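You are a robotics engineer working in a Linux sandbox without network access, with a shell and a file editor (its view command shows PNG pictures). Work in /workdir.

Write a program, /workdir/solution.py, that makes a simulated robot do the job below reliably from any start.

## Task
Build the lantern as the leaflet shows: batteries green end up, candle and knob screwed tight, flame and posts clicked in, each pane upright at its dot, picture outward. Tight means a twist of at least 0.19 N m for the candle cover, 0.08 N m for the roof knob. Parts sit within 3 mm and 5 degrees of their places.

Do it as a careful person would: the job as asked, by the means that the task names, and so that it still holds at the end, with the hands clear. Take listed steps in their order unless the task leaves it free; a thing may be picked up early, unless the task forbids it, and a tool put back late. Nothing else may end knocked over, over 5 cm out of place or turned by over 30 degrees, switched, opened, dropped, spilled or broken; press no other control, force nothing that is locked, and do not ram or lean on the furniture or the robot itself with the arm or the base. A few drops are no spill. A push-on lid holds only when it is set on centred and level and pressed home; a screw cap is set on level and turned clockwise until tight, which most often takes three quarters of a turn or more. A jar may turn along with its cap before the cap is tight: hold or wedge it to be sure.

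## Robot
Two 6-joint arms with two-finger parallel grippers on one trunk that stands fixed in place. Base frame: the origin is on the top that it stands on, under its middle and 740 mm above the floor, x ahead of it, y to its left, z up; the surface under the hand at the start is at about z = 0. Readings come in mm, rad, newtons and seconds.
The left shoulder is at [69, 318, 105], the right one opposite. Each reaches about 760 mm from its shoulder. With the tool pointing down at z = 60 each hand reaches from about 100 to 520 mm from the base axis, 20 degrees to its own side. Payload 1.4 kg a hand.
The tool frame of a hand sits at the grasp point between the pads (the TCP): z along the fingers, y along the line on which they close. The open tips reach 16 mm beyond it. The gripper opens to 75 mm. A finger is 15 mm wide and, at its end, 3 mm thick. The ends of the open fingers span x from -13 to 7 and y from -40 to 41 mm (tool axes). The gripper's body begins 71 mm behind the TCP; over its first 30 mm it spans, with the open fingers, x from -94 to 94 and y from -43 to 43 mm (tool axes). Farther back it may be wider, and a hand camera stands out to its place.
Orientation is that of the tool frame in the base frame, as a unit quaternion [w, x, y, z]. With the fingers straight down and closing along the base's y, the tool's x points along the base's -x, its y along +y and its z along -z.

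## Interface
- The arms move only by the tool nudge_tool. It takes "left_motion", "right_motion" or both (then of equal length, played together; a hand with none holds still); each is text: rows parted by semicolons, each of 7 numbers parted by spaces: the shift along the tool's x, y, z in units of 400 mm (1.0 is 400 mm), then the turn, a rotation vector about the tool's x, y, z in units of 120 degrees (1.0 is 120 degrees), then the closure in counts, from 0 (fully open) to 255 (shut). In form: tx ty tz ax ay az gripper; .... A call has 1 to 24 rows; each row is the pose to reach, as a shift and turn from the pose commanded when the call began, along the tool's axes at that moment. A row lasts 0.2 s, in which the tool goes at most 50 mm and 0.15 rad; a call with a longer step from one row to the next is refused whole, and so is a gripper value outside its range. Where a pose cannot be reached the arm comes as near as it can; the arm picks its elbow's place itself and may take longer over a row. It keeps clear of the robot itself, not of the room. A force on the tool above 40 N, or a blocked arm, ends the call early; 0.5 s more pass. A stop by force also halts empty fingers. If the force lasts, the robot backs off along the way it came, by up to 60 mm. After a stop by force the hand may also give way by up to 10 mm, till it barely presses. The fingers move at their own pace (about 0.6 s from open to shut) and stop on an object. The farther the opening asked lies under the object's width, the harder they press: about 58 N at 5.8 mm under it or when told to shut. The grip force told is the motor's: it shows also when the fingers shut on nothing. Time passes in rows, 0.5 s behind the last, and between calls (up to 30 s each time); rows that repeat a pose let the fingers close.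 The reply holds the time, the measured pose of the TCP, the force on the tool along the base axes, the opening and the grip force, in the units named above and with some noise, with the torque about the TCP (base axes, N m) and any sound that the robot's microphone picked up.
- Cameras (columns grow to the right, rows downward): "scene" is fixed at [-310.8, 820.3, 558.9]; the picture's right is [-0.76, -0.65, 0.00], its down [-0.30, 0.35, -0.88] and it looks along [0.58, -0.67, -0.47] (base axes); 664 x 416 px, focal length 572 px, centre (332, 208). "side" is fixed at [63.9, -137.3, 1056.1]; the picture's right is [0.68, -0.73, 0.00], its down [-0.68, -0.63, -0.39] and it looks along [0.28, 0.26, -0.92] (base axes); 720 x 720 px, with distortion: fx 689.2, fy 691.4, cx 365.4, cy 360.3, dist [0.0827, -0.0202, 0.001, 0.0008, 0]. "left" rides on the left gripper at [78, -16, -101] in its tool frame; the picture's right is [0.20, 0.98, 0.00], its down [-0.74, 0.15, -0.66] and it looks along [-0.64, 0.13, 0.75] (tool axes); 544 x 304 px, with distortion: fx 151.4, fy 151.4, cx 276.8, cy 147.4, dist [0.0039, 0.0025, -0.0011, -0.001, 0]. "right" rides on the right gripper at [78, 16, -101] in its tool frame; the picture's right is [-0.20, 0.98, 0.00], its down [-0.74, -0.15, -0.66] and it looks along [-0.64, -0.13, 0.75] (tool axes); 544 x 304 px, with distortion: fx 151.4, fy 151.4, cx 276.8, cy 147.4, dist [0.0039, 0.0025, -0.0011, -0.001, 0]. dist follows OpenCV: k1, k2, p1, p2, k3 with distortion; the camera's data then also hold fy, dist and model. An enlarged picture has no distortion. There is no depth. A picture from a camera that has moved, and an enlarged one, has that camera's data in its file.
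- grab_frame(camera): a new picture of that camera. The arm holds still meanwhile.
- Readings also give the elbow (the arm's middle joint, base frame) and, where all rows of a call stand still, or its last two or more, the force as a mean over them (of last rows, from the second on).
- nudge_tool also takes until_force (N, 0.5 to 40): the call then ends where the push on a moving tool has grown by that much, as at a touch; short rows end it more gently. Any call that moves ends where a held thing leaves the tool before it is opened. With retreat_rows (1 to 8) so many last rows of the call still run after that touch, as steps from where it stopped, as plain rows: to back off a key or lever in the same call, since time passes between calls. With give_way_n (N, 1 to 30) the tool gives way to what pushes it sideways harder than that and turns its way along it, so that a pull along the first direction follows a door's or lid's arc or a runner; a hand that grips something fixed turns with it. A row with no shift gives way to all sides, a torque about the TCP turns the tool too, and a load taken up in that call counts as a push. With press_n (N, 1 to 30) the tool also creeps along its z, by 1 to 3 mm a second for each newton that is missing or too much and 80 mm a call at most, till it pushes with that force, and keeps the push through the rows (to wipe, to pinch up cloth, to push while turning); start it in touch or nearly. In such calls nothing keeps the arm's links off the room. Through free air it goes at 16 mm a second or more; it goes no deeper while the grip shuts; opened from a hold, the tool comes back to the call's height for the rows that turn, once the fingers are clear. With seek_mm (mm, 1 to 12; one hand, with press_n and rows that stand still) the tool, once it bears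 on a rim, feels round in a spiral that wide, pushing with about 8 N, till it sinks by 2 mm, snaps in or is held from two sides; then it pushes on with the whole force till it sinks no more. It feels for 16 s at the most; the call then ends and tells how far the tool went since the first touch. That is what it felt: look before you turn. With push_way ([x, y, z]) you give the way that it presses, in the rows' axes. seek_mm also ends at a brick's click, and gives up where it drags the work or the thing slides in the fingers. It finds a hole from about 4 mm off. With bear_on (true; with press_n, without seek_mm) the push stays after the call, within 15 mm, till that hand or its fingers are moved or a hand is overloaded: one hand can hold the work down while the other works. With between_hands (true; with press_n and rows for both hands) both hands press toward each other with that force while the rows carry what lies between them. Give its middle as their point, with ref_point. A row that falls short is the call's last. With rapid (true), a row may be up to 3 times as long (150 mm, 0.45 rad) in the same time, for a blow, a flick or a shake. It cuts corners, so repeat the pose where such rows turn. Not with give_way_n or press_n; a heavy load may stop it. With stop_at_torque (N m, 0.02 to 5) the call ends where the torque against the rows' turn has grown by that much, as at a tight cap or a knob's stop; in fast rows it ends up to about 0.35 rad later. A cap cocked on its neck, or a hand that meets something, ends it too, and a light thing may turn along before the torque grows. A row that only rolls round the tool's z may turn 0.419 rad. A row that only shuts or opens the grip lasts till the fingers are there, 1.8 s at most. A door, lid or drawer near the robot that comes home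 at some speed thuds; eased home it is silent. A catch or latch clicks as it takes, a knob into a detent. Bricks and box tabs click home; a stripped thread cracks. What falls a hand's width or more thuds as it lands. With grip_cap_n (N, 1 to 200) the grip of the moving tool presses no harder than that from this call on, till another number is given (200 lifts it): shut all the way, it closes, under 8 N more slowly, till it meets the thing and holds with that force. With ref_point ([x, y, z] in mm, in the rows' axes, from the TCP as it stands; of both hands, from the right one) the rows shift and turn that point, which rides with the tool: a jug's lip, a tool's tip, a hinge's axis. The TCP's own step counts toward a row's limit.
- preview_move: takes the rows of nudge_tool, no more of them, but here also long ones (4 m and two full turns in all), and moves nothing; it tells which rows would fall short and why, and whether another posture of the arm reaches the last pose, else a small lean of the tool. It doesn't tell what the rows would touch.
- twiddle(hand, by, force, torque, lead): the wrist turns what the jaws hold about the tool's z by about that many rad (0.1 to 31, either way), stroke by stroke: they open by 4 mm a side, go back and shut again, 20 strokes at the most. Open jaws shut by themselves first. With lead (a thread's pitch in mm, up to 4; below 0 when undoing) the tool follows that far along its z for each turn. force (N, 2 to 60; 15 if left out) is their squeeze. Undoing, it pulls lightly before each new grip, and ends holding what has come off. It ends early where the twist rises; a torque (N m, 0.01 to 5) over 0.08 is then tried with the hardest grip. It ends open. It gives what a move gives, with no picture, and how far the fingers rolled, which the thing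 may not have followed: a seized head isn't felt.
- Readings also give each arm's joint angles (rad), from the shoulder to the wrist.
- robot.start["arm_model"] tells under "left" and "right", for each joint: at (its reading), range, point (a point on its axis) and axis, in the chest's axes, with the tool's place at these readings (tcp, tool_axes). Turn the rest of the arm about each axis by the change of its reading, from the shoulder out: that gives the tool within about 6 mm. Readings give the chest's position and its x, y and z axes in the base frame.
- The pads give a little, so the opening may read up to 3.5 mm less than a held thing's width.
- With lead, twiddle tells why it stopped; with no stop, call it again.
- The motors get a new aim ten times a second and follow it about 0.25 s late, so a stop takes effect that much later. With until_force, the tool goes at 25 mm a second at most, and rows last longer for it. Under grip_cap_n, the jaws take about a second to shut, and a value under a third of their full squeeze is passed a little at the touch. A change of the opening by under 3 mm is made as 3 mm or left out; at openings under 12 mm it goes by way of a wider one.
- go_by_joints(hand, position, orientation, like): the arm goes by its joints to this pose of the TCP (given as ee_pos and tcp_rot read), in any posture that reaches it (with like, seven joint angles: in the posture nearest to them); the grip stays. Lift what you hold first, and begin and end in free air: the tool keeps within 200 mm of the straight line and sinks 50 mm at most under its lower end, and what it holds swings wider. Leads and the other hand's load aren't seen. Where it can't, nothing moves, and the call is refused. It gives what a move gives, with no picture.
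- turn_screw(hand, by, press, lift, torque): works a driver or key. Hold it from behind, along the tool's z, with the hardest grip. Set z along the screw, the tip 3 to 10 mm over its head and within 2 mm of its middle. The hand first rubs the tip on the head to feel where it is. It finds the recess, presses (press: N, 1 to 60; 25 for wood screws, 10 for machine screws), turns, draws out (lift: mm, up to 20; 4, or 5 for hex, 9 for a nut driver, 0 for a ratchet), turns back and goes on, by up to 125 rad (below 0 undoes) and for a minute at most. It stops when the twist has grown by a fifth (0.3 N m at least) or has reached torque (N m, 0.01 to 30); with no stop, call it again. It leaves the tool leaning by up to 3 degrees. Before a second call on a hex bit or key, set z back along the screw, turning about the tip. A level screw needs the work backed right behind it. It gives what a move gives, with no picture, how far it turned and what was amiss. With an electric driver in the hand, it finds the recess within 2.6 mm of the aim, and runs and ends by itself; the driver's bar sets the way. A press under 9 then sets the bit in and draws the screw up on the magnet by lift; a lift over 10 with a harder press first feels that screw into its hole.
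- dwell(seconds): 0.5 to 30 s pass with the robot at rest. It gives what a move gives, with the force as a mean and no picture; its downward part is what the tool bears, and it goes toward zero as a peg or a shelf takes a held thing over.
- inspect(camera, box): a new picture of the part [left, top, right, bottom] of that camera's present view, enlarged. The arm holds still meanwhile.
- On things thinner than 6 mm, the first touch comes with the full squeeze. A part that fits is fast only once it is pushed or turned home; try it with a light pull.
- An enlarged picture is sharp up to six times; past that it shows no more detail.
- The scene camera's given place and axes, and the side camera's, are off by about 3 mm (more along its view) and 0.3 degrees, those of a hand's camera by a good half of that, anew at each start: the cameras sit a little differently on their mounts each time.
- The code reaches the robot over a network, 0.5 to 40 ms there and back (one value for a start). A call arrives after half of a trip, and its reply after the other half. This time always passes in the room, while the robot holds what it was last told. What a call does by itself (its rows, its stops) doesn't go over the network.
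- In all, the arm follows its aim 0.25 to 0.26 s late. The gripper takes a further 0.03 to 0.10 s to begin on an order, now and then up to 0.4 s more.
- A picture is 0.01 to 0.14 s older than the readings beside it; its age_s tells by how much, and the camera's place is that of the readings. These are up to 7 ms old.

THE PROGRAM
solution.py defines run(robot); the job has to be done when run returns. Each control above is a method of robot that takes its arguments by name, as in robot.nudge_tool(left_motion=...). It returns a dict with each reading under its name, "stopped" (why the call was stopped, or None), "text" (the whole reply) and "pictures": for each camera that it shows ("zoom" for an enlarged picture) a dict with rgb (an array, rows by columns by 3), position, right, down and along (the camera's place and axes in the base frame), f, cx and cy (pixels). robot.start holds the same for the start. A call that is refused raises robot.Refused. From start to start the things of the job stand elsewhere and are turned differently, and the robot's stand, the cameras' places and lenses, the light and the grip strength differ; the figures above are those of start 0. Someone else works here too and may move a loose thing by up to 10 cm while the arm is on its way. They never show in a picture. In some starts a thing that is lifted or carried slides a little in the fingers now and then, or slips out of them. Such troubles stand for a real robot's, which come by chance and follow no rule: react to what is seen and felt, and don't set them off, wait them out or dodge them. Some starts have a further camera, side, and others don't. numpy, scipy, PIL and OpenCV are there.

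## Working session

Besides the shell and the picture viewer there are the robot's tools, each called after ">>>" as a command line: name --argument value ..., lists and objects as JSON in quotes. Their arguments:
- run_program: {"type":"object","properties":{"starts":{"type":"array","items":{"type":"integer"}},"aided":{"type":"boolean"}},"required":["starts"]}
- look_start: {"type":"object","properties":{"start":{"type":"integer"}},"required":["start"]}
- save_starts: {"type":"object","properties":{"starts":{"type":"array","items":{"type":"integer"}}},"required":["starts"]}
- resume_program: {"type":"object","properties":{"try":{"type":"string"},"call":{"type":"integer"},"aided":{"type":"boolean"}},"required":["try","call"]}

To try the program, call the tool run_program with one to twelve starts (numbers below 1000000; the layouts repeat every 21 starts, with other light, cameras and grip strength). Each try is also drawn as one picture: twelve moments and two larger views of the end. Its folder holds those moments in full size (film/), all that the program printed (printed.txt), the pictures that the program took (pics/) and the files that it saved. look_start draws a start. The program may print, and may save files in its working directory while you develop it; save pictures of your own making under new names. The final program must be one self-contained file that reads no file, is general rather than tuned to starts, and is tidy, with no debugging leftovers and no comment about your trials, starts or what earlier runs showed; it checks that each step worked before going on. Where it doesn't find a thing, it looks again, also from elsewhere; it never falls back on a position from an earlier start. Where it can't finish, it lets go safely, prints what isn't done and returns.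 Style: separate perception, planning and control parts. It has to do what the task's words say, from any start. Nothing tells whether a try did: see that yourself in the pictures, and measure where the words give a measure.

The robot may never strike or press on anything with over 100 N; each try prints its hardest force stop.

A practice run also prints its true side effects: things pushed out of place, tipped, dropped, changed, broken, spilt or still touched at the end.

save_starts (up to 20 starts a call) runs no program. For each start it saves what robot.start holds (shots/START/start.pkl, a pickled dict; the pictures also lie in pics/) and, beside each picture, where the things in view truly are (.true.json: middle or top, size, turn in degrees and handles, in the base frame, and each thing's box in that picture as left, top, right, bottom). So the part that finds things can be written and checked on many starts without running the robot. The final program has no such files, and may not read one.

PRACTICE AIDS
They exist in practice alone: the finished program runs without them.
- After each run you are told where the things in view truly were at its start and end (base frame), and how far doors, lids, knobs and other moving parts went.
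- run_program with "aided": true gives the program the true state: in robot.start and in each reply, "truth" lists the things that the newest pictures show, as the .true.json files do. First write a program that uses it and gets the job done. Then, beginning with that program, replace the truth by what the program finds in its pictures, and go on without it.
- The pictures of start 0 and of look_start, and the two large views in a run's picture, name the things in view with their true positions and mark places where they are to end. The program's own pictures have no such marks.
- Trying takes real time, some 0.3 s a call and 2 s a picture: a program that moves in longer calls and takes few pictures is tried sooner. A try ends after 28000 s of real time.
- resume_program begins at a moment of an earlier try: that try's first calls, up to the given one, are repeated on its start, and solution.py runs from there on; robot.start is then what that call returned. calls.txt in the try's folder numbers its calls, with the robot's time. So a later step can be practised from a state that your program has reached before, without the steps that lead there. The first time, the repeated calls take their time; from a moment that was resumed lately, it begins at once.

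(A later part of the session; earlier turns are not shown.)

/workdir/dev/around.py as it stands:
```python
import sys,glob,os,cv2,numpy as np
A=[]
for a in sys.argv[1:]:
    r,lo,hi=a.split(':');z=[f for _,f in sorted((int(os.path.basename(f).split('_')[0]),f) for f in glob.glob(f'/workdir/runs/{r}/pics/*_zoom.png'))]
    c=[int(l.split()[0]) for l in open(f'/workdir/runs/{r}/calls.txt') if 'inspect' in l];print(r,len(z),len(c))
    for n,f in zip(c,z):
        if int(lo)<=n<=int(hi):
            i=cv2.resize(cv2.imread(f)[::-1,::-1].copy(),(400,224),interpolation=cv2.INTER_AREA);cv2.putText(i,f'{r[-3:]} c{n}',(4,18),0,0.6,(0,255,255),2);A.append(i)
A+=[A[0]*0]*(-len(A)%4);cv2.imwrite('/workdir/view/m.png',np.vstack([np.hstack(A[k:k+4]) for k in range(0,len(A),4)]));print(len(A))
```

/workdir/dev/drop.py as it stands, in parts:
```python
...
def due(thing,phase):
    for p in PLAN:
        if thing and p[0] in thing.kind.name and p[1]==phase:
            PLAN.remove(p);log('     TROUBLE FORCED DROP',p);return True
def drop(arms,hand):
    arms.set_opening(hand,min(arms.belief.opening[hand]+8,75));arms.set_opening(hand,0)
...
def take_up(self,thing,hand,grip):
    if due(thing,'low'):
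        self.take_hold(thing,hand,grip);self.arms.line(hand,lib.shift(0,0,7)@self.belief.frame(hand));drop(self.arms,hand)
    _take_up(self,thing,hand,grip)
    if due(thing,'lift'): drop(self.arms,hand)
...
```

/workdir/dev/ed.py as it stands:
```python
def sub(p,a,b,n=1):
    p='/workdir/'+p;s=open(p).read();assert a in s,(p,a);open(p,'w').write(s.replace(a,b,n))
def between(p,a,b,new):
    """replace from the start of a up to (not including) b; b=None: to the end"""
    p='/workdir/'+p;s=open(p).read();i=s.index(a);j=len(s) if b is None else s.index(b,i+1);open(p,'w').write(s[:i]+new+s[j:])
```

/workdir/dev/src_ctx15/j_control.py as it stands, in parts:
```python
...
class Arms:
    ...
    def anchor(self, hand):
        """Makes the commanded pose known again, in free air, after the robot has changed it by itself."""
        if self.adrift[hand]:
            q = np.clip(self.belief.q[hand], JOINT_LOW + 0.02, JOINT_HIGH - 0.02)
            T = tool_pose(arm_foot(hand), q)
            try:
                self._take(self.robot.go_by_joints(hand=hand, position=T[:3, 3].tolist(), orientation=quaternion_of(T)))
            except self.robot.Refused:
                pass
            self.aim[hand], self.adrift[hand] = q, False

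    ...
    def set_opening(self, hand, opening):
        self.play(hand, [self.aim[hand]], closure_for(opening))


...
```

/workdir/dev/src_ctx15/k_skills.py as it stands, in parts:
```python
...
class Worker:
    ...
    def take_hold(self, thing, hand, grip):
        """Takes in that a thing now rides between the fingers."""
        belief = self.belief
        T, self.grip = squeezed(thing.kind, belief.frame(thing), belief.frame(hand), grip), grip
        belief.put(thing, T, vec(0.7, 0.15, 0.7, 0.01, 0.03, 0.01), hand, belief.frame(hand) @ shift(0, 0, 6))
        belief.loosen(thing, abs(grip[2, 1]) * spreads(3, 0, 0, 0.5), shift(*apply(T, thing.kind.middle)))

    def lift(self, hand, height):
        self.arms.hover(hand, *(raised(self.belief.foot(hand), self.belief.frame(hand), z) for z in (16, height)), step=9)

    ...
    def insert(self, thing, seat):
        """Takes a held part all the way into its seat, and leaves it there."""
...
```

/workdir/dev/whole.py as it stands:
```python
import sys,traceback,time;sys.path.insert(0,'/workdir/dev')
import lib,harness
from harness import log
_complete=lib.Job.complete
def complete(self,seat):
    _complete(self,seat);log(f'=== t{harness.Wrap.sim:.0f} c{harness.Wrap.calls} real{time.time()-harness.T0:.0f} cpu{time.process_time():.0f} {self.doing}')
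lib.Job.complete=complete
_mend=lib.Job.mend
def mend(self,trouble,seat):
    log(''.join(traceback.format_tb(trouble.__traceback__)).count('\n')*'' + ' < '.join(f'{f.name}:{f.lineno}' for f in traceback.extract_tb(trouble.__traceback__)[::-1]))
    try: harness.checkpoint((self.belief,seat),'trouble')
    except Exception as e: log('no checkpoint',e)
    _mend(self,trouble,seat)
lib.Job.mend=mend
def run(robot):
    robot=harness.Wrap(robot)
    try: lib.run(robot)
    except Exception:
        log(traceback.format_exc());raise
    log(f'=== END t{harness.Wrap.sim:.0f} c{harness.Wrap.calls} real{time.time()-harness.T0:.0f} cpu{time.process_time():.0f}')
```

```bash
cd /workdir && grep -n "found" runs/063_start213/log.txt | cut -c1-100; sed -n '/^     found/,$p' runs/063_start213/log.txt | cut -c1-220 | head -80
```

```text
231:     found [('bar', [260.0, -37.0, 0.0], np.float64(3.7)), ('top frame', [461.0, -123.0, 18.0], 
     found [('bar', [260.0, -37.0, 0.0], np.float64(3.7)), ('top frame', [461.0, -123.0, 18.0], np.float64(3.6)), ('base', [274.0, 203.0, 0.0], np.float64(3.1)), ('post rack', [477.0, 460.0, -0.0], np.float64(2.9)), ('ca
     plan top frame [('pick', 0.2)] ['left' '32']
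  c143 t81.9 nudge_tool right rows17  pos [269.8, -301.5, 340.4] F [0.3, 0.3, 0.3] M [0.01, 0.04, 0.05] w 75.1 0.1  
  c144 t86.0 nudge_tool left rows18  pos [478.8, -79.6, 71.6] F [7.3, -5.6, 2.3] M [0.03, 0.08, -0.07] w 44.0 0.0  
  v0145_007 left f312 top frame:0.97 n [119] chi 1.8
  c146 t86.9 nudge_tool left rows1  pos [479.1, -75.8, 54.0] F [-2.9, 2.3, -1.5] M [-0.01, -0.02, -0.02] w 44.0 0.1  
  v0147_008 left f335 top frame:0.97 n [109] chi 0.2
  c148 t87.7 nudge_tool left rows1  pos [480.4, -76.0, 40.5] F [8.6, -8.8, 0.9] M [0.07, 0.06, 0.05] w 44.0 0.1  
  v0149_009 left f223 top frame:0.94 n [130] chi 0.9
  c150 t88.9 nudge_tool left rows3  pos [482.0, -76.2, 33.9] F [0.5, -1.2, 1.2] M [-0.02, 0.03, 0.02] w 44.0 0.1  
  v0151_010 left f211 top frame:0.95 n [130] chi 1.5
     miss [-1.5  1.1 -0.8]
  c152 t89.8 nudge_tool left rows1  pos [482.4, -76.5, 35.2] F [2.2, -1.3, 0.3] M [0.07, 0.09, 0.01] w 24.8 54.8  
     TROUBLE FORCED DROP ('top frame', 'low')
  c153 t90.7 nudge_tool left rows1  pos [480.6, -74.5, 36.9] F [-6.0, 5.9, -2.0] M [-0.02, -0.04, 0.0] w 24.8 54.4  
  c154 t92.3 nudge_tool left rows1  pos [480.3, -74.4, 37.4] F [-0.7, 1.2, 0.8] M [0.0, -0.03, 0.02] w 32.6 0.1  
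  c155 t93.2 nudge_tool left rows1  pos [480.1, -74.5, 37.4] F [-0.3, 0.2, 0.4] M [-0.04, -0.02, 0.03] w 24.8 54.1  
  c156 t94.8 nudge_tool left rows5  pos [479.2, -73.0, 73.5] F [-4.5, 4.8, -3.1] M [-0.01, -0.04, 0.03] w 24.8 53.5  
  v0157_011 left f351 top frame:0.94 n [97] chi 2.1
  c158 t97.7 nudge_tool left rows12  pos [290.5, 252.3, 174.2] F [0.4, -0.7, 0.7] M [0.08, -0.08, 0.05] w 24.8 53.9  
Traceback (most recent call last):
  File "<string>", line 17, in run
  File "/workdir/dev/lib.py", line 3129, in run
    job.build()
    ~~~~~~~~~^^
  File "/workdir/dev/lib.py", line 2977, in build
    self.complete(seat)
    ~~~~~~~~~~~~~^^^^^^
  File "<string>", line 6, in complete
  File "/workdir/dev/lib.py", line 3001, in complete
    self.advance(seat)
    ~~~~~~~~~~~~^^^^^^
  File "/workdir/dev/lib.py", line 3053, in advance
    return worker.insert(held, seat)
           ~~~~~~~~~~~~~^^^^^^^^^^^^
  File "/workdir/dev/lib.py", line 2656, in insert
    self.approach(thing, seat)
    ~~~~~~~~~~~~~^^^^^^^^^^^^^
  File "/workdir/dev/lib.py", line 2576, in approach
    shares = self.study_joint([hand], thing, seat)
  File "/workdir/dev/lib.py", line 2412, in study_joint
    return self.eyes.look(cameras, [thing] + seat.marks, points, 10)
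           ~~~~~~~~~~~~~~^^^^^^^^^^^^^^^^^^^^^^^^^^^^^^^^^^^^^^^^^^^
  File "/workdir/dev/lib.py", line 1264, in look
    for thing, share in self.study(self.close_up(camera, points, margin), things).items():
                        ~~~~~~~~~~^^^^^^^^^^^^^^^^^^^^^^^^^^^^^^^^^^^^^^^^^^^^^^^
  File "/workdir/dev/harness.py", line 32, in study
    FITS.clear();out=_study(self,view,things,*a,**k)
                     ~~~~~~^^^^^^^^^^^^^^^^^^^^^^^^^
  File "/workdir/dev/lib.py", line 1184, in study
    fit, K = self.fit(view, things)
             ~~~~~~~~^^^^^^^^^^^^^^
  File "/workdir/dev/harness.py", line 30, in fit
    f,K=_fit(self,view,things);FITS.append((f,list(things)));return f,K
        ~~~~^^^^^^^^^^^^^^^^^^
  File "/workdir/dev/lib.py", line 1240, in fit
    middles = [shift(*t.kind.middle) for t in things]
                      ^^^^^^
AttributeError: 'NoneType' object has no attribute 'kind'
```

```bash
cd /workdir && python - <<'E'
import sys;sys.path.insert(0,'dev')
from ed import sub
sub('dev/drop.py',"    if due(thing,'low'):","""    if due(thing,'stay'):
        self.take_hold(thing,hand,grip);self.arms.set_opening(hand,min(self.belief.opening[hand]+8,75));self.lift(hand,40);self.arms.set_opening(hand,0)
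    if due(thing,'end'): raise SystemExit
    if due(thing,'low'):""")
E
echo "{213: [('top frame','stay'),('top frame','end'),'frame']}" > dev/drops.txt && cp dev/drop.py solution.py; python dev/around.py 062_start239:344:361 062_start239:382:398
```

```text
062_start239 449 449
062_start239 449 449
12
```

>>> run_program --starts '[213]'

```text
start 213: the program ran to its end; ended at 110 s after 176 calls; force stops 0; side effects: lantern frame is still touched; picture: runs/064_start213/film.png
truly, at the start (base frame, mm): lantern base middle [276.0, 205.0, 19.0], turned 172.0 degrees; battery middle [125.0, -58.0, 25.0], turned 1.0 degrees; battery middle [201.0, 82.0, 25.0], turned 163.0 degrees; battery middle [175.0, -62.0, 25.0], turned -125.0 degrees; giraffe pane middle [257.0, 365.0, 60.0], turned -70.0 degrees; fish pane middle [296.0, 506.0, 60.0], turned -70.0 degrees; flower pane middle [221.0, 479.0, 60.0], turned -70.0 degrees; butterfly pane middle [337.0, 393.0, 60.0], turned -70.0 degrees; top frame middle [462.0, -121.0, 22.0], turned -109.0 degrees; lantern roof middle [479.0, 105.0, 35.0], turned -90.0 degrees; candle cover middle [358.0, 52.0, 31.0], turned -64.0 degrees; flame tip middle [415.0, 260.0, 6.0], turned -89.0 degrees; lantern post middle [502.0, 535.0, 71.0], turned -108.0 degrees; lantern post middle [486.0, 486.0, 71.0], turned -108.0 degrees; lantern post middle [470.0, 436.0, 71.0], turned -108.0 degrees; lantern post middle [454.0, 387.0, 71.0], turned -108.0 degrees
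truly, at the end (base frame, mm): lantern base middle [276.0, 205.0, 19.0], turned 172.0 degrees; battery middle [125.0, -58.0, 25.0], turned 1.0 degrees; battery middle [201.0, 82.0, 25.0], turned 163.0 degrees; battery middle [175.0, -62.0, 25.0], turned -125.0 degrees; giraffe pane middle [257.0, 365.0, 60.0], turned -70.0 degrees; fish pane middle [296.0, 506.0, 60.0], turned -70.0 degrees; flower pane middle [221.0, 479.0, 60.0], turned -70.0 degrees; butterfly pane middle [337.0, 393.0, 60.0], turned -70.0 degrees; top frame middle [463.0, -120.0, 22.0], turned -109.0 degrees; lantern roof middle [479.0, 105.0, 35.0], turned -90.0 degrees; candle cover middle [358.0, 52.0, 31.0], turned -64.0 degrees; flame tip middle [415.0, 260.0, 6.0], turned -89.0 degrees; lantern post middle [502.0, 535.0, 71.0], turned -108.0 degrees; lantern post middle [486.0, 486.0, 71.0], turned -108.0 degrees; lantern post middle [470.0, 436.0, 71.0], turned -108.0 degrees; lantern post middle [454.0, 387.0, 71.0], turned -108.0 degrees
Another go at the top frame: the top frame has slipped out of the fingers.
```

View /workdir/view/m.png

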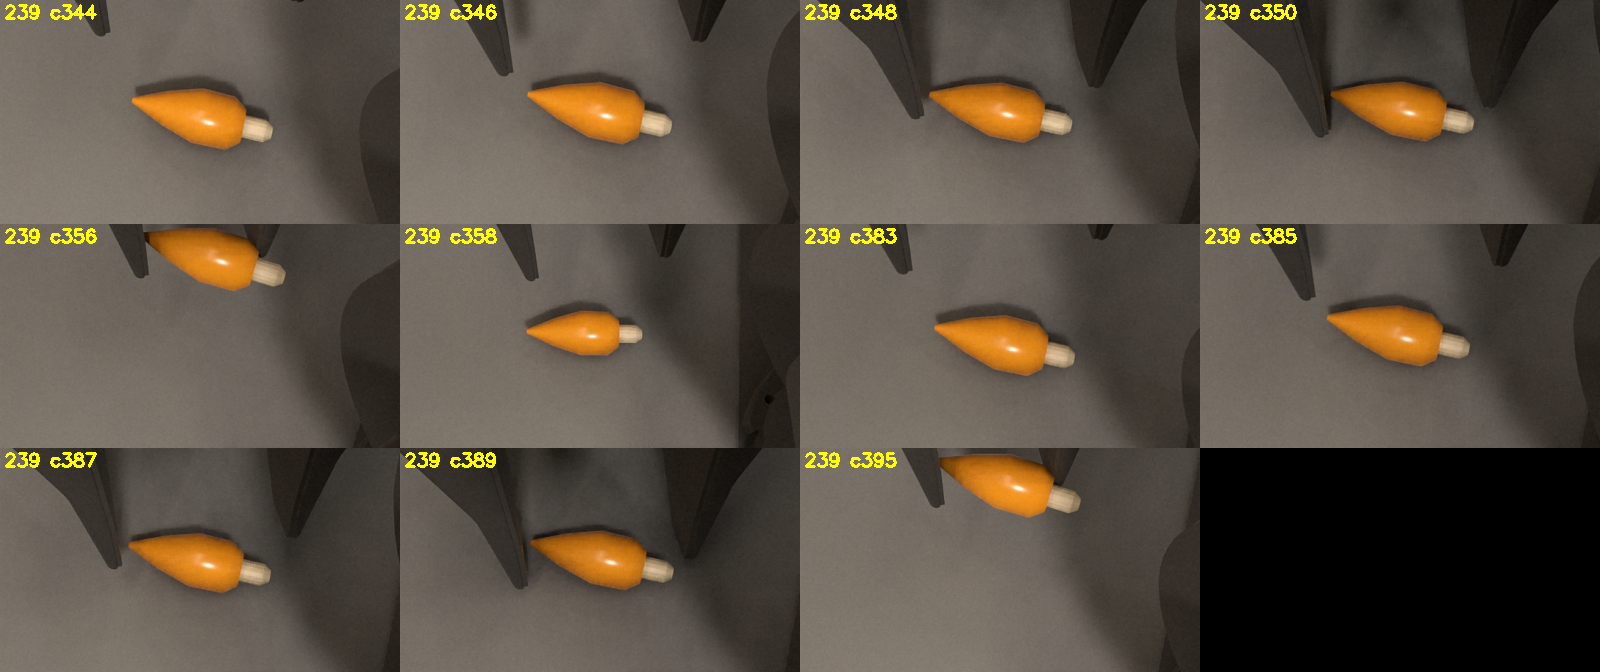

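```bash
cd /workdir && for d in $(ls -d runs/*_start{113,134,155,176,197,218} 2>/dev/null); do if [ -f $d/log.txt ]; then echo "== $d"; grep -n "plan flame\|TROUBLE flame\|DONE flame" $d/log.txt | cut -c1-150; fi; done | tail -50; python dev/around.py 062_start225:648:700
```

```text
506:     plan flame [('pick', inf), ('slide', inf), ('shift_over', inf)] ['left' '110']
507:     TROUBLE flame Trouble('no way to bring the flame to its seat')
510:     plan flame [('pick', inf), ('slide', inf), ('shift_over', inf)] ['left' '110']
511:     TROUBLE flame Trouble('no way to bring the flame to its seat')
== runs/034_start155
561:     plan flame [('shift_over', 22.1), ('pick', inf), ('slide', inf)] ['right' '85']
583:     TROUBLE flame Lost('lost sight of the flame')
600:     plan flame [('pick', 4.8), ('slide', 5.3), ('shift_over', 11.7)] ['right' '76']
660:     DONE flame [0.05 0.32]
== runs/035_start176
481:     plan flame [('shift_over', 22.2)] ['right' '85']
489:     TROUBLE flame Lost('lost sight of the flame')
507:     plan flame [('shift_over', 24.1)] ['right' '85']
517:     TROUBLE flame Lost('lost sight of the flame')
546:     plan flame [('shift_over', 60.5)] ['right' '84']
550:     TROUBLE flame Trouble('the right hand was stopped: out of reach')
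555:     plan flame [('shift_over', 62.2)] ['right' '84']
560:     TROUBLE flame Trouble('the right hand was stopped: out of reach')
565:     plan flame [('shift_over', 63.9)] ['right' '84']
567:     TROUBLE flame Trouble('the right arm was stopped on its way: out of reach')
571:     plan flame [('shift_over', 65.9)] ['right' '84']
575:     TROUBLE flame Trouble('the right hand was stopped: out of reach')
580:     plan flame [('shift_over', 67.5)] ['right' '84']
584:     TROUBLE flame Trouble('the right hand was stopped: out of reach')
589:     plan flame [('shift_over', 69.3)] ['right' '84']
592:     TROUBLE flame Trouble('the right arm was stopped on its way: out of reach')
== runs/036_start197
513:     plan flame [('shift_over', 22.3)] ['right' '85']
529:     TROUBLE flame Lost('lost sight of the flame')
550:     plan flame [('pick', 5.0), ('slide', 5.5), ('shift_over', 11.9)] ['right' '76']
556:     TROUBLE flame Trouble('the right hand was stopped: out of reach')
561:     plan flame [('slide', 7.4), ('pick', 6.9), ('shift_over', 13.8)]
562:     plan flame [('pick', 6.9), ('slide', 7.4), ('shift_over', 13.8)] ['right' '76']
568:     TROUBLE flame Trouble('the right hand was stopped: out of reach')
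572:     plan flame [('slide', 9.4), ('pick', 8.9), ('shift_over', 16.1)]
573:     plan flame [('pick', 8.9), ('slide', 9.4), ('shift_over', 16.1)] ['right' '76']
579:     TROUBLE flame Trouble('the right hand was stopped: out of reach')
584:     plan flame [('slide', 11.3), ('pick', 10.8), ('shift_over', 16.9)]
585:     plan flame [('pick', 10.8), ('shift_over', 16.9), ('slide', 11.3)] ['right' '76']
593:     TROUBLE flame Trouble('the right hand was stopped: out of reach')
598:     plan flame [('shift_over', 16.8), ('slide', 13.3), ('pick', 12.8)] ['right' '80']
620:     plan flame [('slide', 5.2), ('pick', 4.7), ('shift_over', 11.6)]
621:     plan flame [('pick', 4.7), ('slide', 5.2), ('shift_over', 11.6)] ['right' '76']
673:     DONE flame [0.1  0.35]
== runs/037_start218
497:     plan flame [('shift_over', 22.9)] ['right' '86']
514:     TROUBLE flame Lost('lost sight of the flame')
533:     plan flame [('shift_over', 20.4)] ['right' '78']
554:     plan flame [('pick', 4.7), ('slide', 5.2), ('shift_over', 11.6)] ['right' '76']
608:     DONE flame [0.13 0.51]
062_start225 620 620
36
```

View /workdir/view/m.png

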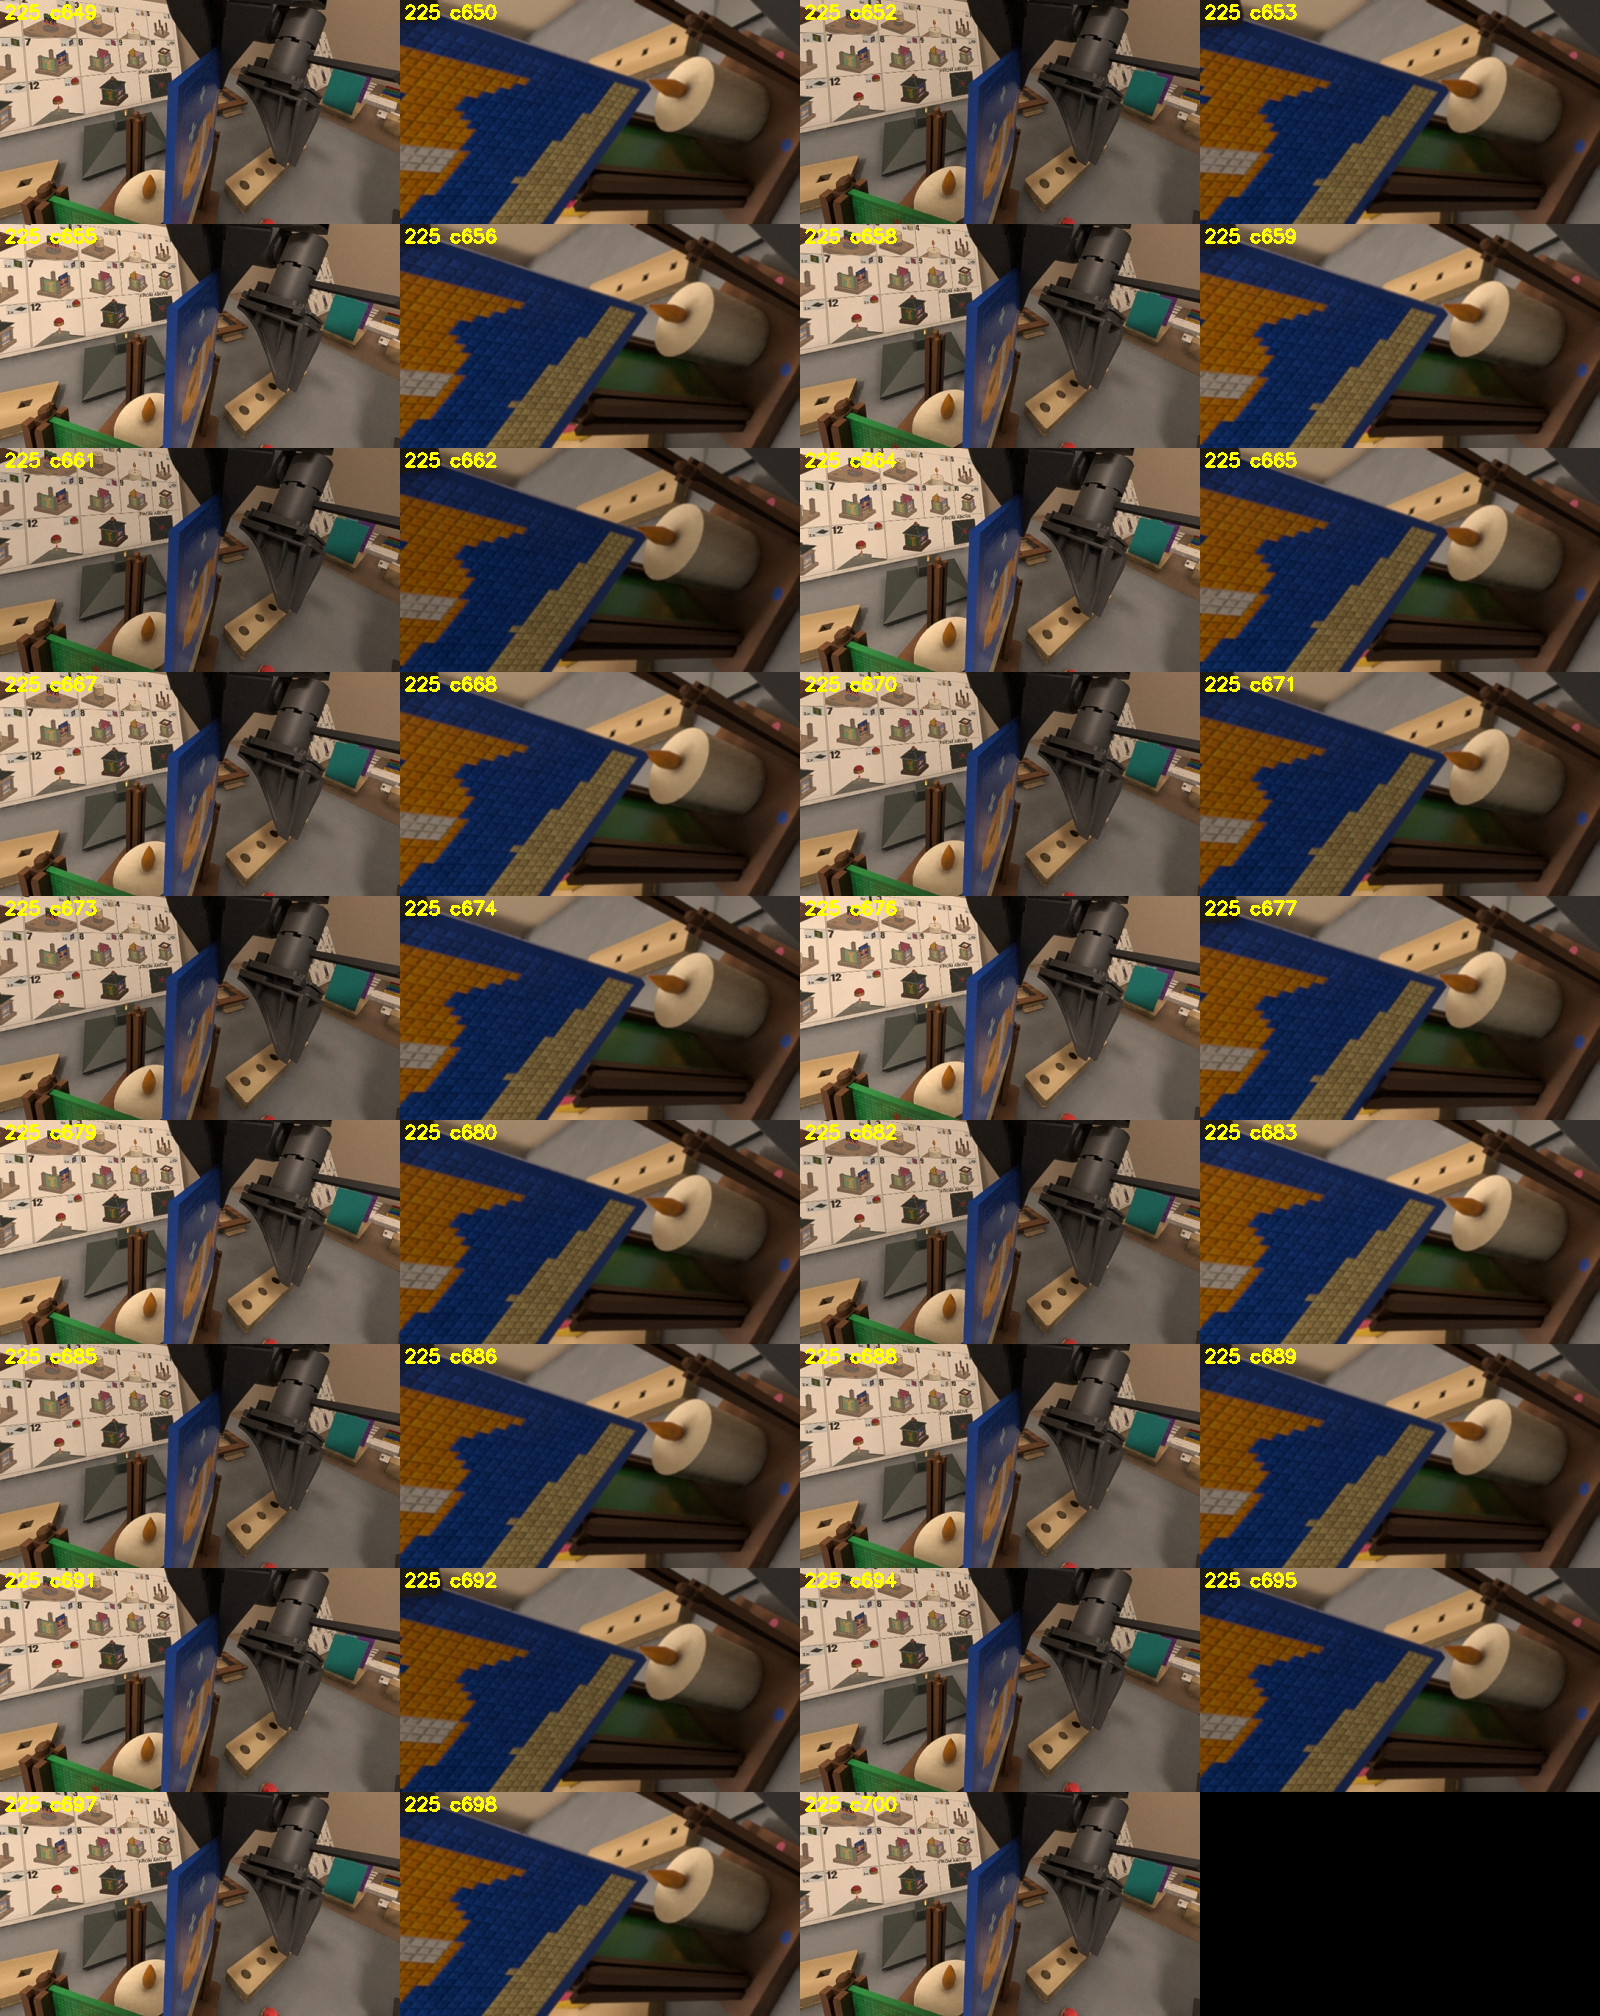

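```bash
cd /workdir && awk '{print $1,$2,$4}' runs/062_start225/calls.txt | sed -n '560,680p' | awk '{ if ($3==p) {n++} else { if (p!="") printf "%s%d@%s ", p,n,s; p=$3; n=1; s=$1; t=$2 } } END {printf "%s x%d\n",p,n}' | sed 's/nudge_tool/N/g; s/inspect/I/g; s/go_by_joints/G/g'; python dev/around.py 062_start225:622:647 062_start225:753:758
```

```text
I1@560 N2@561 I1@563 N1@564 I1@565 N1@566 I1@567 N1@568 I1@569 N2@570 I1@572 N1@573 I1@574 N1@575 I1@576 N1@577 I2@578 N1@580 I2@581 N1@583 I2@584 N1@586 I2@587 N1@589 I2@590 N1@592 I2@593 N3@595 I2@598 N3@600 I2@603 N2@605 I1@607 N1@608 I1@609 N1@610 I1@611 N1@612 I1@613 N5@614 I2@619 N2@621 I1@623 N1@624 I1@625 N1@626 I1@627 N1@628 I1@629 N2@630 I1@632 N1@633 I1@634 N4@635 I1@639 N3@640 I1@643 N1@644 I1@645 N1@646 I1@647 N1@648 I2@649 N1@651 I2@652 N1@654 I2@655 N1@657 I2@658 N1@660 I2@661 N1@663 I2@664 N1@666 I2@667 N1@669 I2@670 N1@672 I2@673 N1@675 I2@676 N1@678 I x2
062_start225 620 620
062_start225 620 620
16
```

View /workdir/view/m.png

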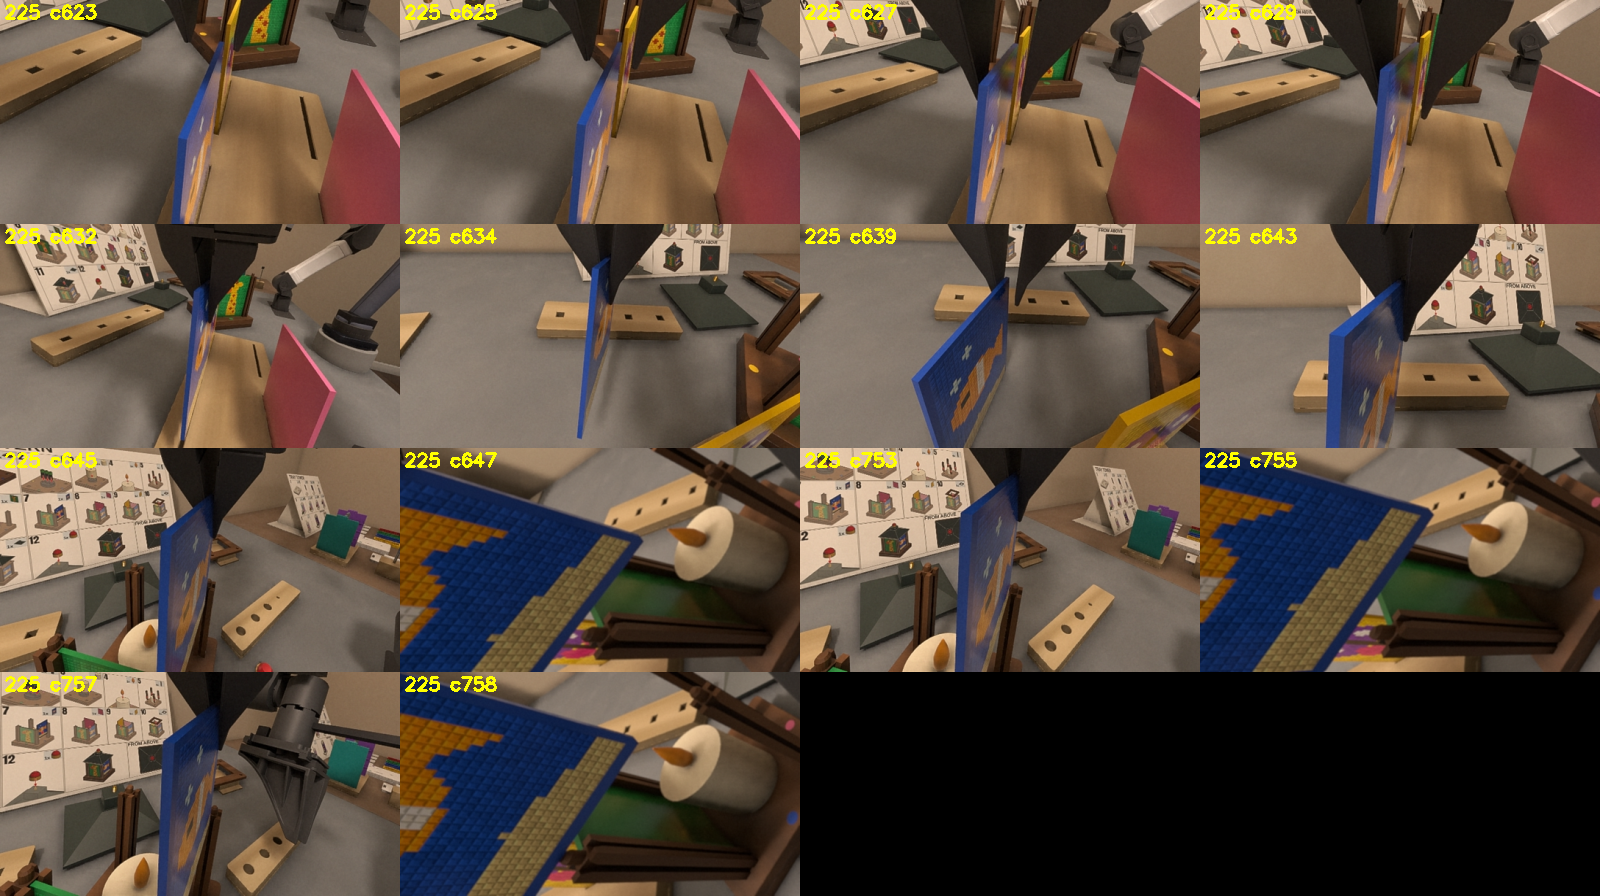

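```bash
cd /workdir && cat src/f_belief.py | sed -n '1,234p'
```

```text
# ============================================================================
# Perception: the belief about arms, cameras and things
# ============================================================================

class Thing:
    """Something with an uncertain pose on its parent: a hand, another thing, or the table (None)."""

    def __init__(self, kind, local, parent=None):
        self.kind, self.local, self.parent = kind, local, parent
        self.slot, self.sightings, self.votes = None, [], np.zeros(4)
        self.lost, self.fixed, self.tried, self.home = False, False, [], None


def root_of(thing):
    return thing if thing is None or thing.parent is None or thing.parent in HANDS else root_of(thing.parent)


def spreads(sideways=0.0, upward=0.0, tilt=0.0, yaw=0.0):
    return vec(sideways, sideways, upward, tilt, tilt, yaw)


class Belief:
    """One Kalman filter over the poses of all things and cameras, and the errors of the joints.

    A joint's error is the sum of: an offset, a bend under weight, play taken up by weight, play
    taken up by the last motion, and two leftovers that fade as the joint moves far or a little.
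    """

    JOINT_SPREADS = np.array([[0.045] * 6, [0, 0.002, 0.002, 0.01, 0.01, 0], [0, 0.004, 0.004, 0.004, 0.003, 0.002],
                              [0.001] + [0.0007] * 5, [0.0035] * 6, [0.0013] + [0.0008] * 5])
    PLAY = vec(0.0023, 0.0005, 0.0005, 0.0005, 0.0006, 0.0005)
    FADES = {4: 0.4, 5: 0.005}

    def __init__(self, start):
        self.x, self.P = np.zeros(0), np.zeros((0, 0))
        self.things, self.cameras, self.feet, self.fingers, self.joint_slots = [], {}, {}, {}, {}
        self.q, self.opening, self.lash, self.features, self.spare = {}, {}, {}, {}, []
        self.fixtures, self.wariness = FIXTURES + UNSEEN, 0.0
        for hand in HANDS:
            self.feet[hand] = self._enter(Thing(None, arm_foot(hand)), vec(7, 7, 5, 0.015, 0.015, 0.002))
            self.joint_slots[hand] = self._grow(self.JOINT_SPREADS.ravel())
            self.x[self.joint_slots[hand]][18:24] = -self.PLAY
            self.fingers[hand] = {side: self._enter(Thing(FINGER_KINDS[side], shift(), hand), spreads(0.15, 0.15, 0.002, 0.002))
                                  for side in (-1, 1)}
            self.q[hand], self.lash[hand] = joints_of(hand, start), np.zeros(6)
        self.read(start)
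        for name, picture in start["pictures"].items():
            told = View(name, picture).told
            if name in HANDS:
                camera = Thing(None, inverse(tool_pose(arm_foot(name), self.q[name])) @ told, name)
                self.cameras[name] = self._enter(camera, vec(2, 2, 2.5, 0.005, 0.005, 0.005))
            else:
                self.cameras[name] = self._enter(Thing(None, told), vec(3, 3, 5, 0.005, 0.005, 0.005))

    def _grow(self, spread):
        slot = slice(len(self.x), len(self.x) + len(spread))
        self.x = np.concatenate([self.x, np.zeros(len(spread))])
        self.P = np.pad(self.P, (0, len(spread)))
        self.P[slot, slot] = np.diag(np.square(spread))
        return slot

    def _enter(self, thing, spread):
        thing.slot = self._grow(spread)
        return thing

    def add(self, kind, T, spread, parent=None, axes=None):
        thing = Thing(kind, T)
        thing.slot = self.spare.pop() if self.spare else self._grow(np.zeros(6))
        self.things.append(thing)
        self.put(thing, T, spread, parent, axes)
        return thing

    def family(self, thing):
        """A thing, and all that rides on it."""
        return [thing] + [member for t in self.things if t.parent is thing for member in self.family(t)]

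    def drop(self, thing):
        for member in self.family(thing):
            self.things.remove(member)
            self.spare.append(member.slot)

    def snapshot(self):
        return self.x.copy(), self.P.copy(), [(t, t.parent, t.local) for t in self.things]

    def restore(self, snapshot):
        self.x, self.P, things = snapshot[0].copy(), snapshot[1].copy(), snapshot[2]
        for thing, parent, local in things:
            thing.parent, thing.local = parent, local

    def read(self, reading, approach=None):
        """Takes in the arms' readings; approach holds, by hand, the posture that the arm last came from."""
        for hand in HANDS:
            for q in ([approach[hand]] if approach and hand in approach else []) + [joints_of(hand, reading)]:
                self._turn_joints(hand, q)
            self.features[hand] = self._features(hand, self.q[hand])
            self.opening[hand] = float(reading[hand + "_width"])
            for side, finger in self.fingers[hand].items():
                finger.local = shift(0, side * self.opening[hand] / 2, 0)

    def _turn_joints(self, hand, q):
        moved = np.abs(q - self.q[hand])
        self.q[hand], self.lash[hand] = q, self._lash(hand, q)
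        for row, fade in self.FADES.items():
            at = self.joint_slots[hand].start + 6 * row + np.arange(6)
            kept = np.exp(-(moved + min(moved.max(), 0.004)) / fade)
            self.x[at] *= kept
            self.P[at] *= kept[:, None]
            self.P[:, at] *= kept
            self.P[at, at] += (1 - kept ** 2) * self.JOINT_SPREADS[row] ** 2

    def _lash(self, hand, q):
        """To which side each joint's play is taken up after a move to this read posture, from -1 to 1."""
        play = np.maximum(-self.x[self.joint_slots[hand]][18:24], 0.001)
        return np.clip(self.lash[hand] + (q - self.q[hand]) / play, -1, 1)

    def _features(self, hand, q, kept=(1.0, 1.0)):
        torque = joint_screws(arm_foot(hand), q)[1]
        terms = np.ones(6), torque, np.tanh(torque / 0.05), self._lash(hand, q), np.ones(6) * kept[0], np.ones(6) * kept[1]
        return np.hstack([np.diag(term) for term in terms])

    def joint_error(self, hand, q=None):
        """True less read angles: now, or as expected in another read posture."""
        features = self.features[hand]
        if q is not None:
            features = self._features(hand, q, [np.exp(-np.abs(q - self.q[hand]) / fade) for fade in self.FADES.values()])
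        return features @ self.x[self.joint_slots[hand]]

    def posture(self, hand):
        return self.q[hand] + self.joint_error(hand)

    def reading_for(self, hand, posture):
        """The reading at which the arm will truly have this posture."""
        q = posture - self.joint_error(hand)
        for _ in range(4):
            q = posture - self.joint_error(hand, q)
        return q

    def frame(self, node, x=None):
        """The pose of a thing or of a hand's tool in the base frame, for this state."""
        x = self.x if x is None else x
        if node is None:
            return np.eye(4)
        if node in HANDS:
            return tool_pose(self.frame(self.feet[node], x), self.q[node] + self.features[node] @ x[self.joint_slots[node]])
        return self.frame(node.parent, x) @ node.local @ nudge_of(x[node.slot])

    def foot(self, hand):
        return self.frame(self.feet[hand])

    def held(self, hand):
        return next((thing for thing in self.things if thing.parent == hand), None)

    def _slope(self, node):
        """How the node's frame moves with the state, as twists in the base frame."""
        if node is None:
            return np.zeros((6, len(self.x)))
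        if node in HANDS:
            J = self._slope(self.feet[node])
            J[:, self.joint_slots[node]] = joint_screws(self.foot(node), self.posture(node))[0] @ self.features[node]
        else:
            J = self._slope(node.parent)
            J[:, node.slot] = adjoint(self.frame(node))
        return J

    def slope(self, node, other, at):
        """How the node moves against the other with the state, as twists in the frame at."""
        return adjoint(inverse(at)) @ (self._slope(node) - self._slope(other))

    def doubt(self, node, other, point):
        """The spread of a point of the node against the other, along the base axes and about them."""
        G = self.slope(node, other, shift(*point))
        return np.sqrt(np.maximum(np.diag(G @ self.P @ G.T), 0))

    def put(self, thing, T, spread, parent=None, axes=None):
        """Forgets where a thing was; it is now at T, with this spread along the given axes."""
        thing.parent, thing.local = parent, inverse(self.frame(parent)) @ T
        self.x[thing.slot], self.P[thing.slot], self.P[:, thing.slot] = 0, 0, 0
        self.loosen(thing, spread, axes)

    def loosen(self, thing, spread, axes=None):
        """Allows for a thing having moved by this much, along the base axes or along and about given ones."""
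        T = self.frame(thing)
        A = adjoint(inverse(T) @ (pose(None, T[:3, 3]) if axes is None else axes)) * spread
        self.P[thing.slot, thing.slot] += A @ A.T

    def jolt(self, thing, much=1.0):
        """Allows for a thing having slid in the fingers, or with all that it is part of over the table."""
        root = root_of(thing)
        if root.parent in HANDS:
            self.loosen(root, much * vec(4, 0.5, 4, 0.04, 0.16, 0.03), self.frame(root.parent) @ shift(0, 0, 6))
        else:
            self.loosen(root, much * spreads(6, 0, 0, 0.1))

    def slip(self, thing, depth):
        """Supposes that a held thing has slid down between the pads by about so much."""
        across = self.frame(thing.parent)[:3, 1]
        thing.local = inverse(self.frame(thing.parent)) @ shift(*(across * across[2] - UP) * depth) @ self.frame(thing)
        self.jolt(thing)

    def unsettle(self, thing):
        """Allows for a thing leaning in its seat."""
        self.loosen(thing, spreads(0.8, 2, 0.09, 0.05))

    def shake(self, hand):
        """Allows for an arm being off by more than usual in this posture."""
        at = self.joint_slots[hand].start + 24 + np.arange(6)
        self.P[at, at] += 0.012 ** 2

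    def turn(self, thing, T):
        """Counts a thing's own axes as turned by T."""
        A = adjoint(inverse(T))
        thing.local = thing.local @ T
        self.P[thing.slot] = A @ self.P[thing.slot]
        self.P[:, thing.slot] = self.P[:, thing.slot] @ A.T

    def pin(self, thing, other, axes, spread):
        """Takes in that a thing's pose against the other is right within this spread (infinite where unknown)."""
        known = np.isfinite(spread)
        G = self.slope(thing, other, axes)[known]
        K = np.linalg.solve(G @ self.P @ G.T + np.diag(spread[known] ** 2), G @ self.P).T
        self.correct(0, K @ G @ self.P)

    def correct(self, change, gain):
        self.x = self.x + change
        self.P = self.P - (gain + gain.T) / 2
        for thing in self.things:
            thing.local, self.x[thing.slot] = thing.local @ nudge_of(self.x[thing.slot]), 0

    def balls(self, hand):
        """The balls that fill an arm as it stands."""
        centres, radii = arm_balls(self.foot(hand), self.posture(hand)[None], hand_balls(hand, self.opening[hand]))
        return centres[0], radii
```

```bash
cd /workdir && cat > dev/big.py <<'E'
import sys,glob,os,cv2,numpy as np
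def files(r):
    z=[f for _,f in sorted((int(os.path.basename(f).split('_')[0]),f) for f in glob.glob(f'/workdir/runs/{r}/pics/*_zoom.png'))]
    c=[int(l.split()[0]) for l in open(f'/workdir/runs/{r}/calls.txt') if 'inspect' in l]
    return dict(zip(c,z))
if __name__=='__main__':
    r=sys.argv[1];F=files(r);A=[]
    for n in sys.argv[2:]:
        i=cv2.resize(cv2.imread(F[int(n)])[::-1,::-1].copy(),(544,304));cv2.putText(i,n,(4,18),0,0.6,(0,255,255),2);A.append(i);print(n,F[int(n)])
    A+=[A[0]*0]*(-len(A)%3);cv2.imwrite('/workdir/view/m.png',np.vstack([np.hstack(A[k:k+3]) for k in range(0,len(A),3)]))
E
python dev/big.py 062_start225 572 632 634 639 643 645; cat $(python -c "
import sys;sys.path.insert(0,'dev');import big;print(big.files('062_start225')[632].replace('.png','.json'))")
```

```text
572 /workdir/runs/062_start225/pics/614_zoom.png
632 /workdir/runs/062_start225/pics/676_zoom.png
634 /workdir/runs/062_start225/pics/678_zoom.png
639 /workdir/runs/062_start225/pics/683_zoom.png
643 /workdir/runs/062_start225/pics/687_zoom.png
645 /workdir/runs/062_start225/pics/689_zoom.png
{"position": [254.7, 354.7, 168.5], "right": [0.9482, 0.1924, -0.2526], "down": [0.2916, -0.2127, 0.9326], "along": [0.1257, -0.9579, -0.2578], "f": 213.6, "cx": 259.3, "cy": 206.7, "age_s": 0.123}
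```

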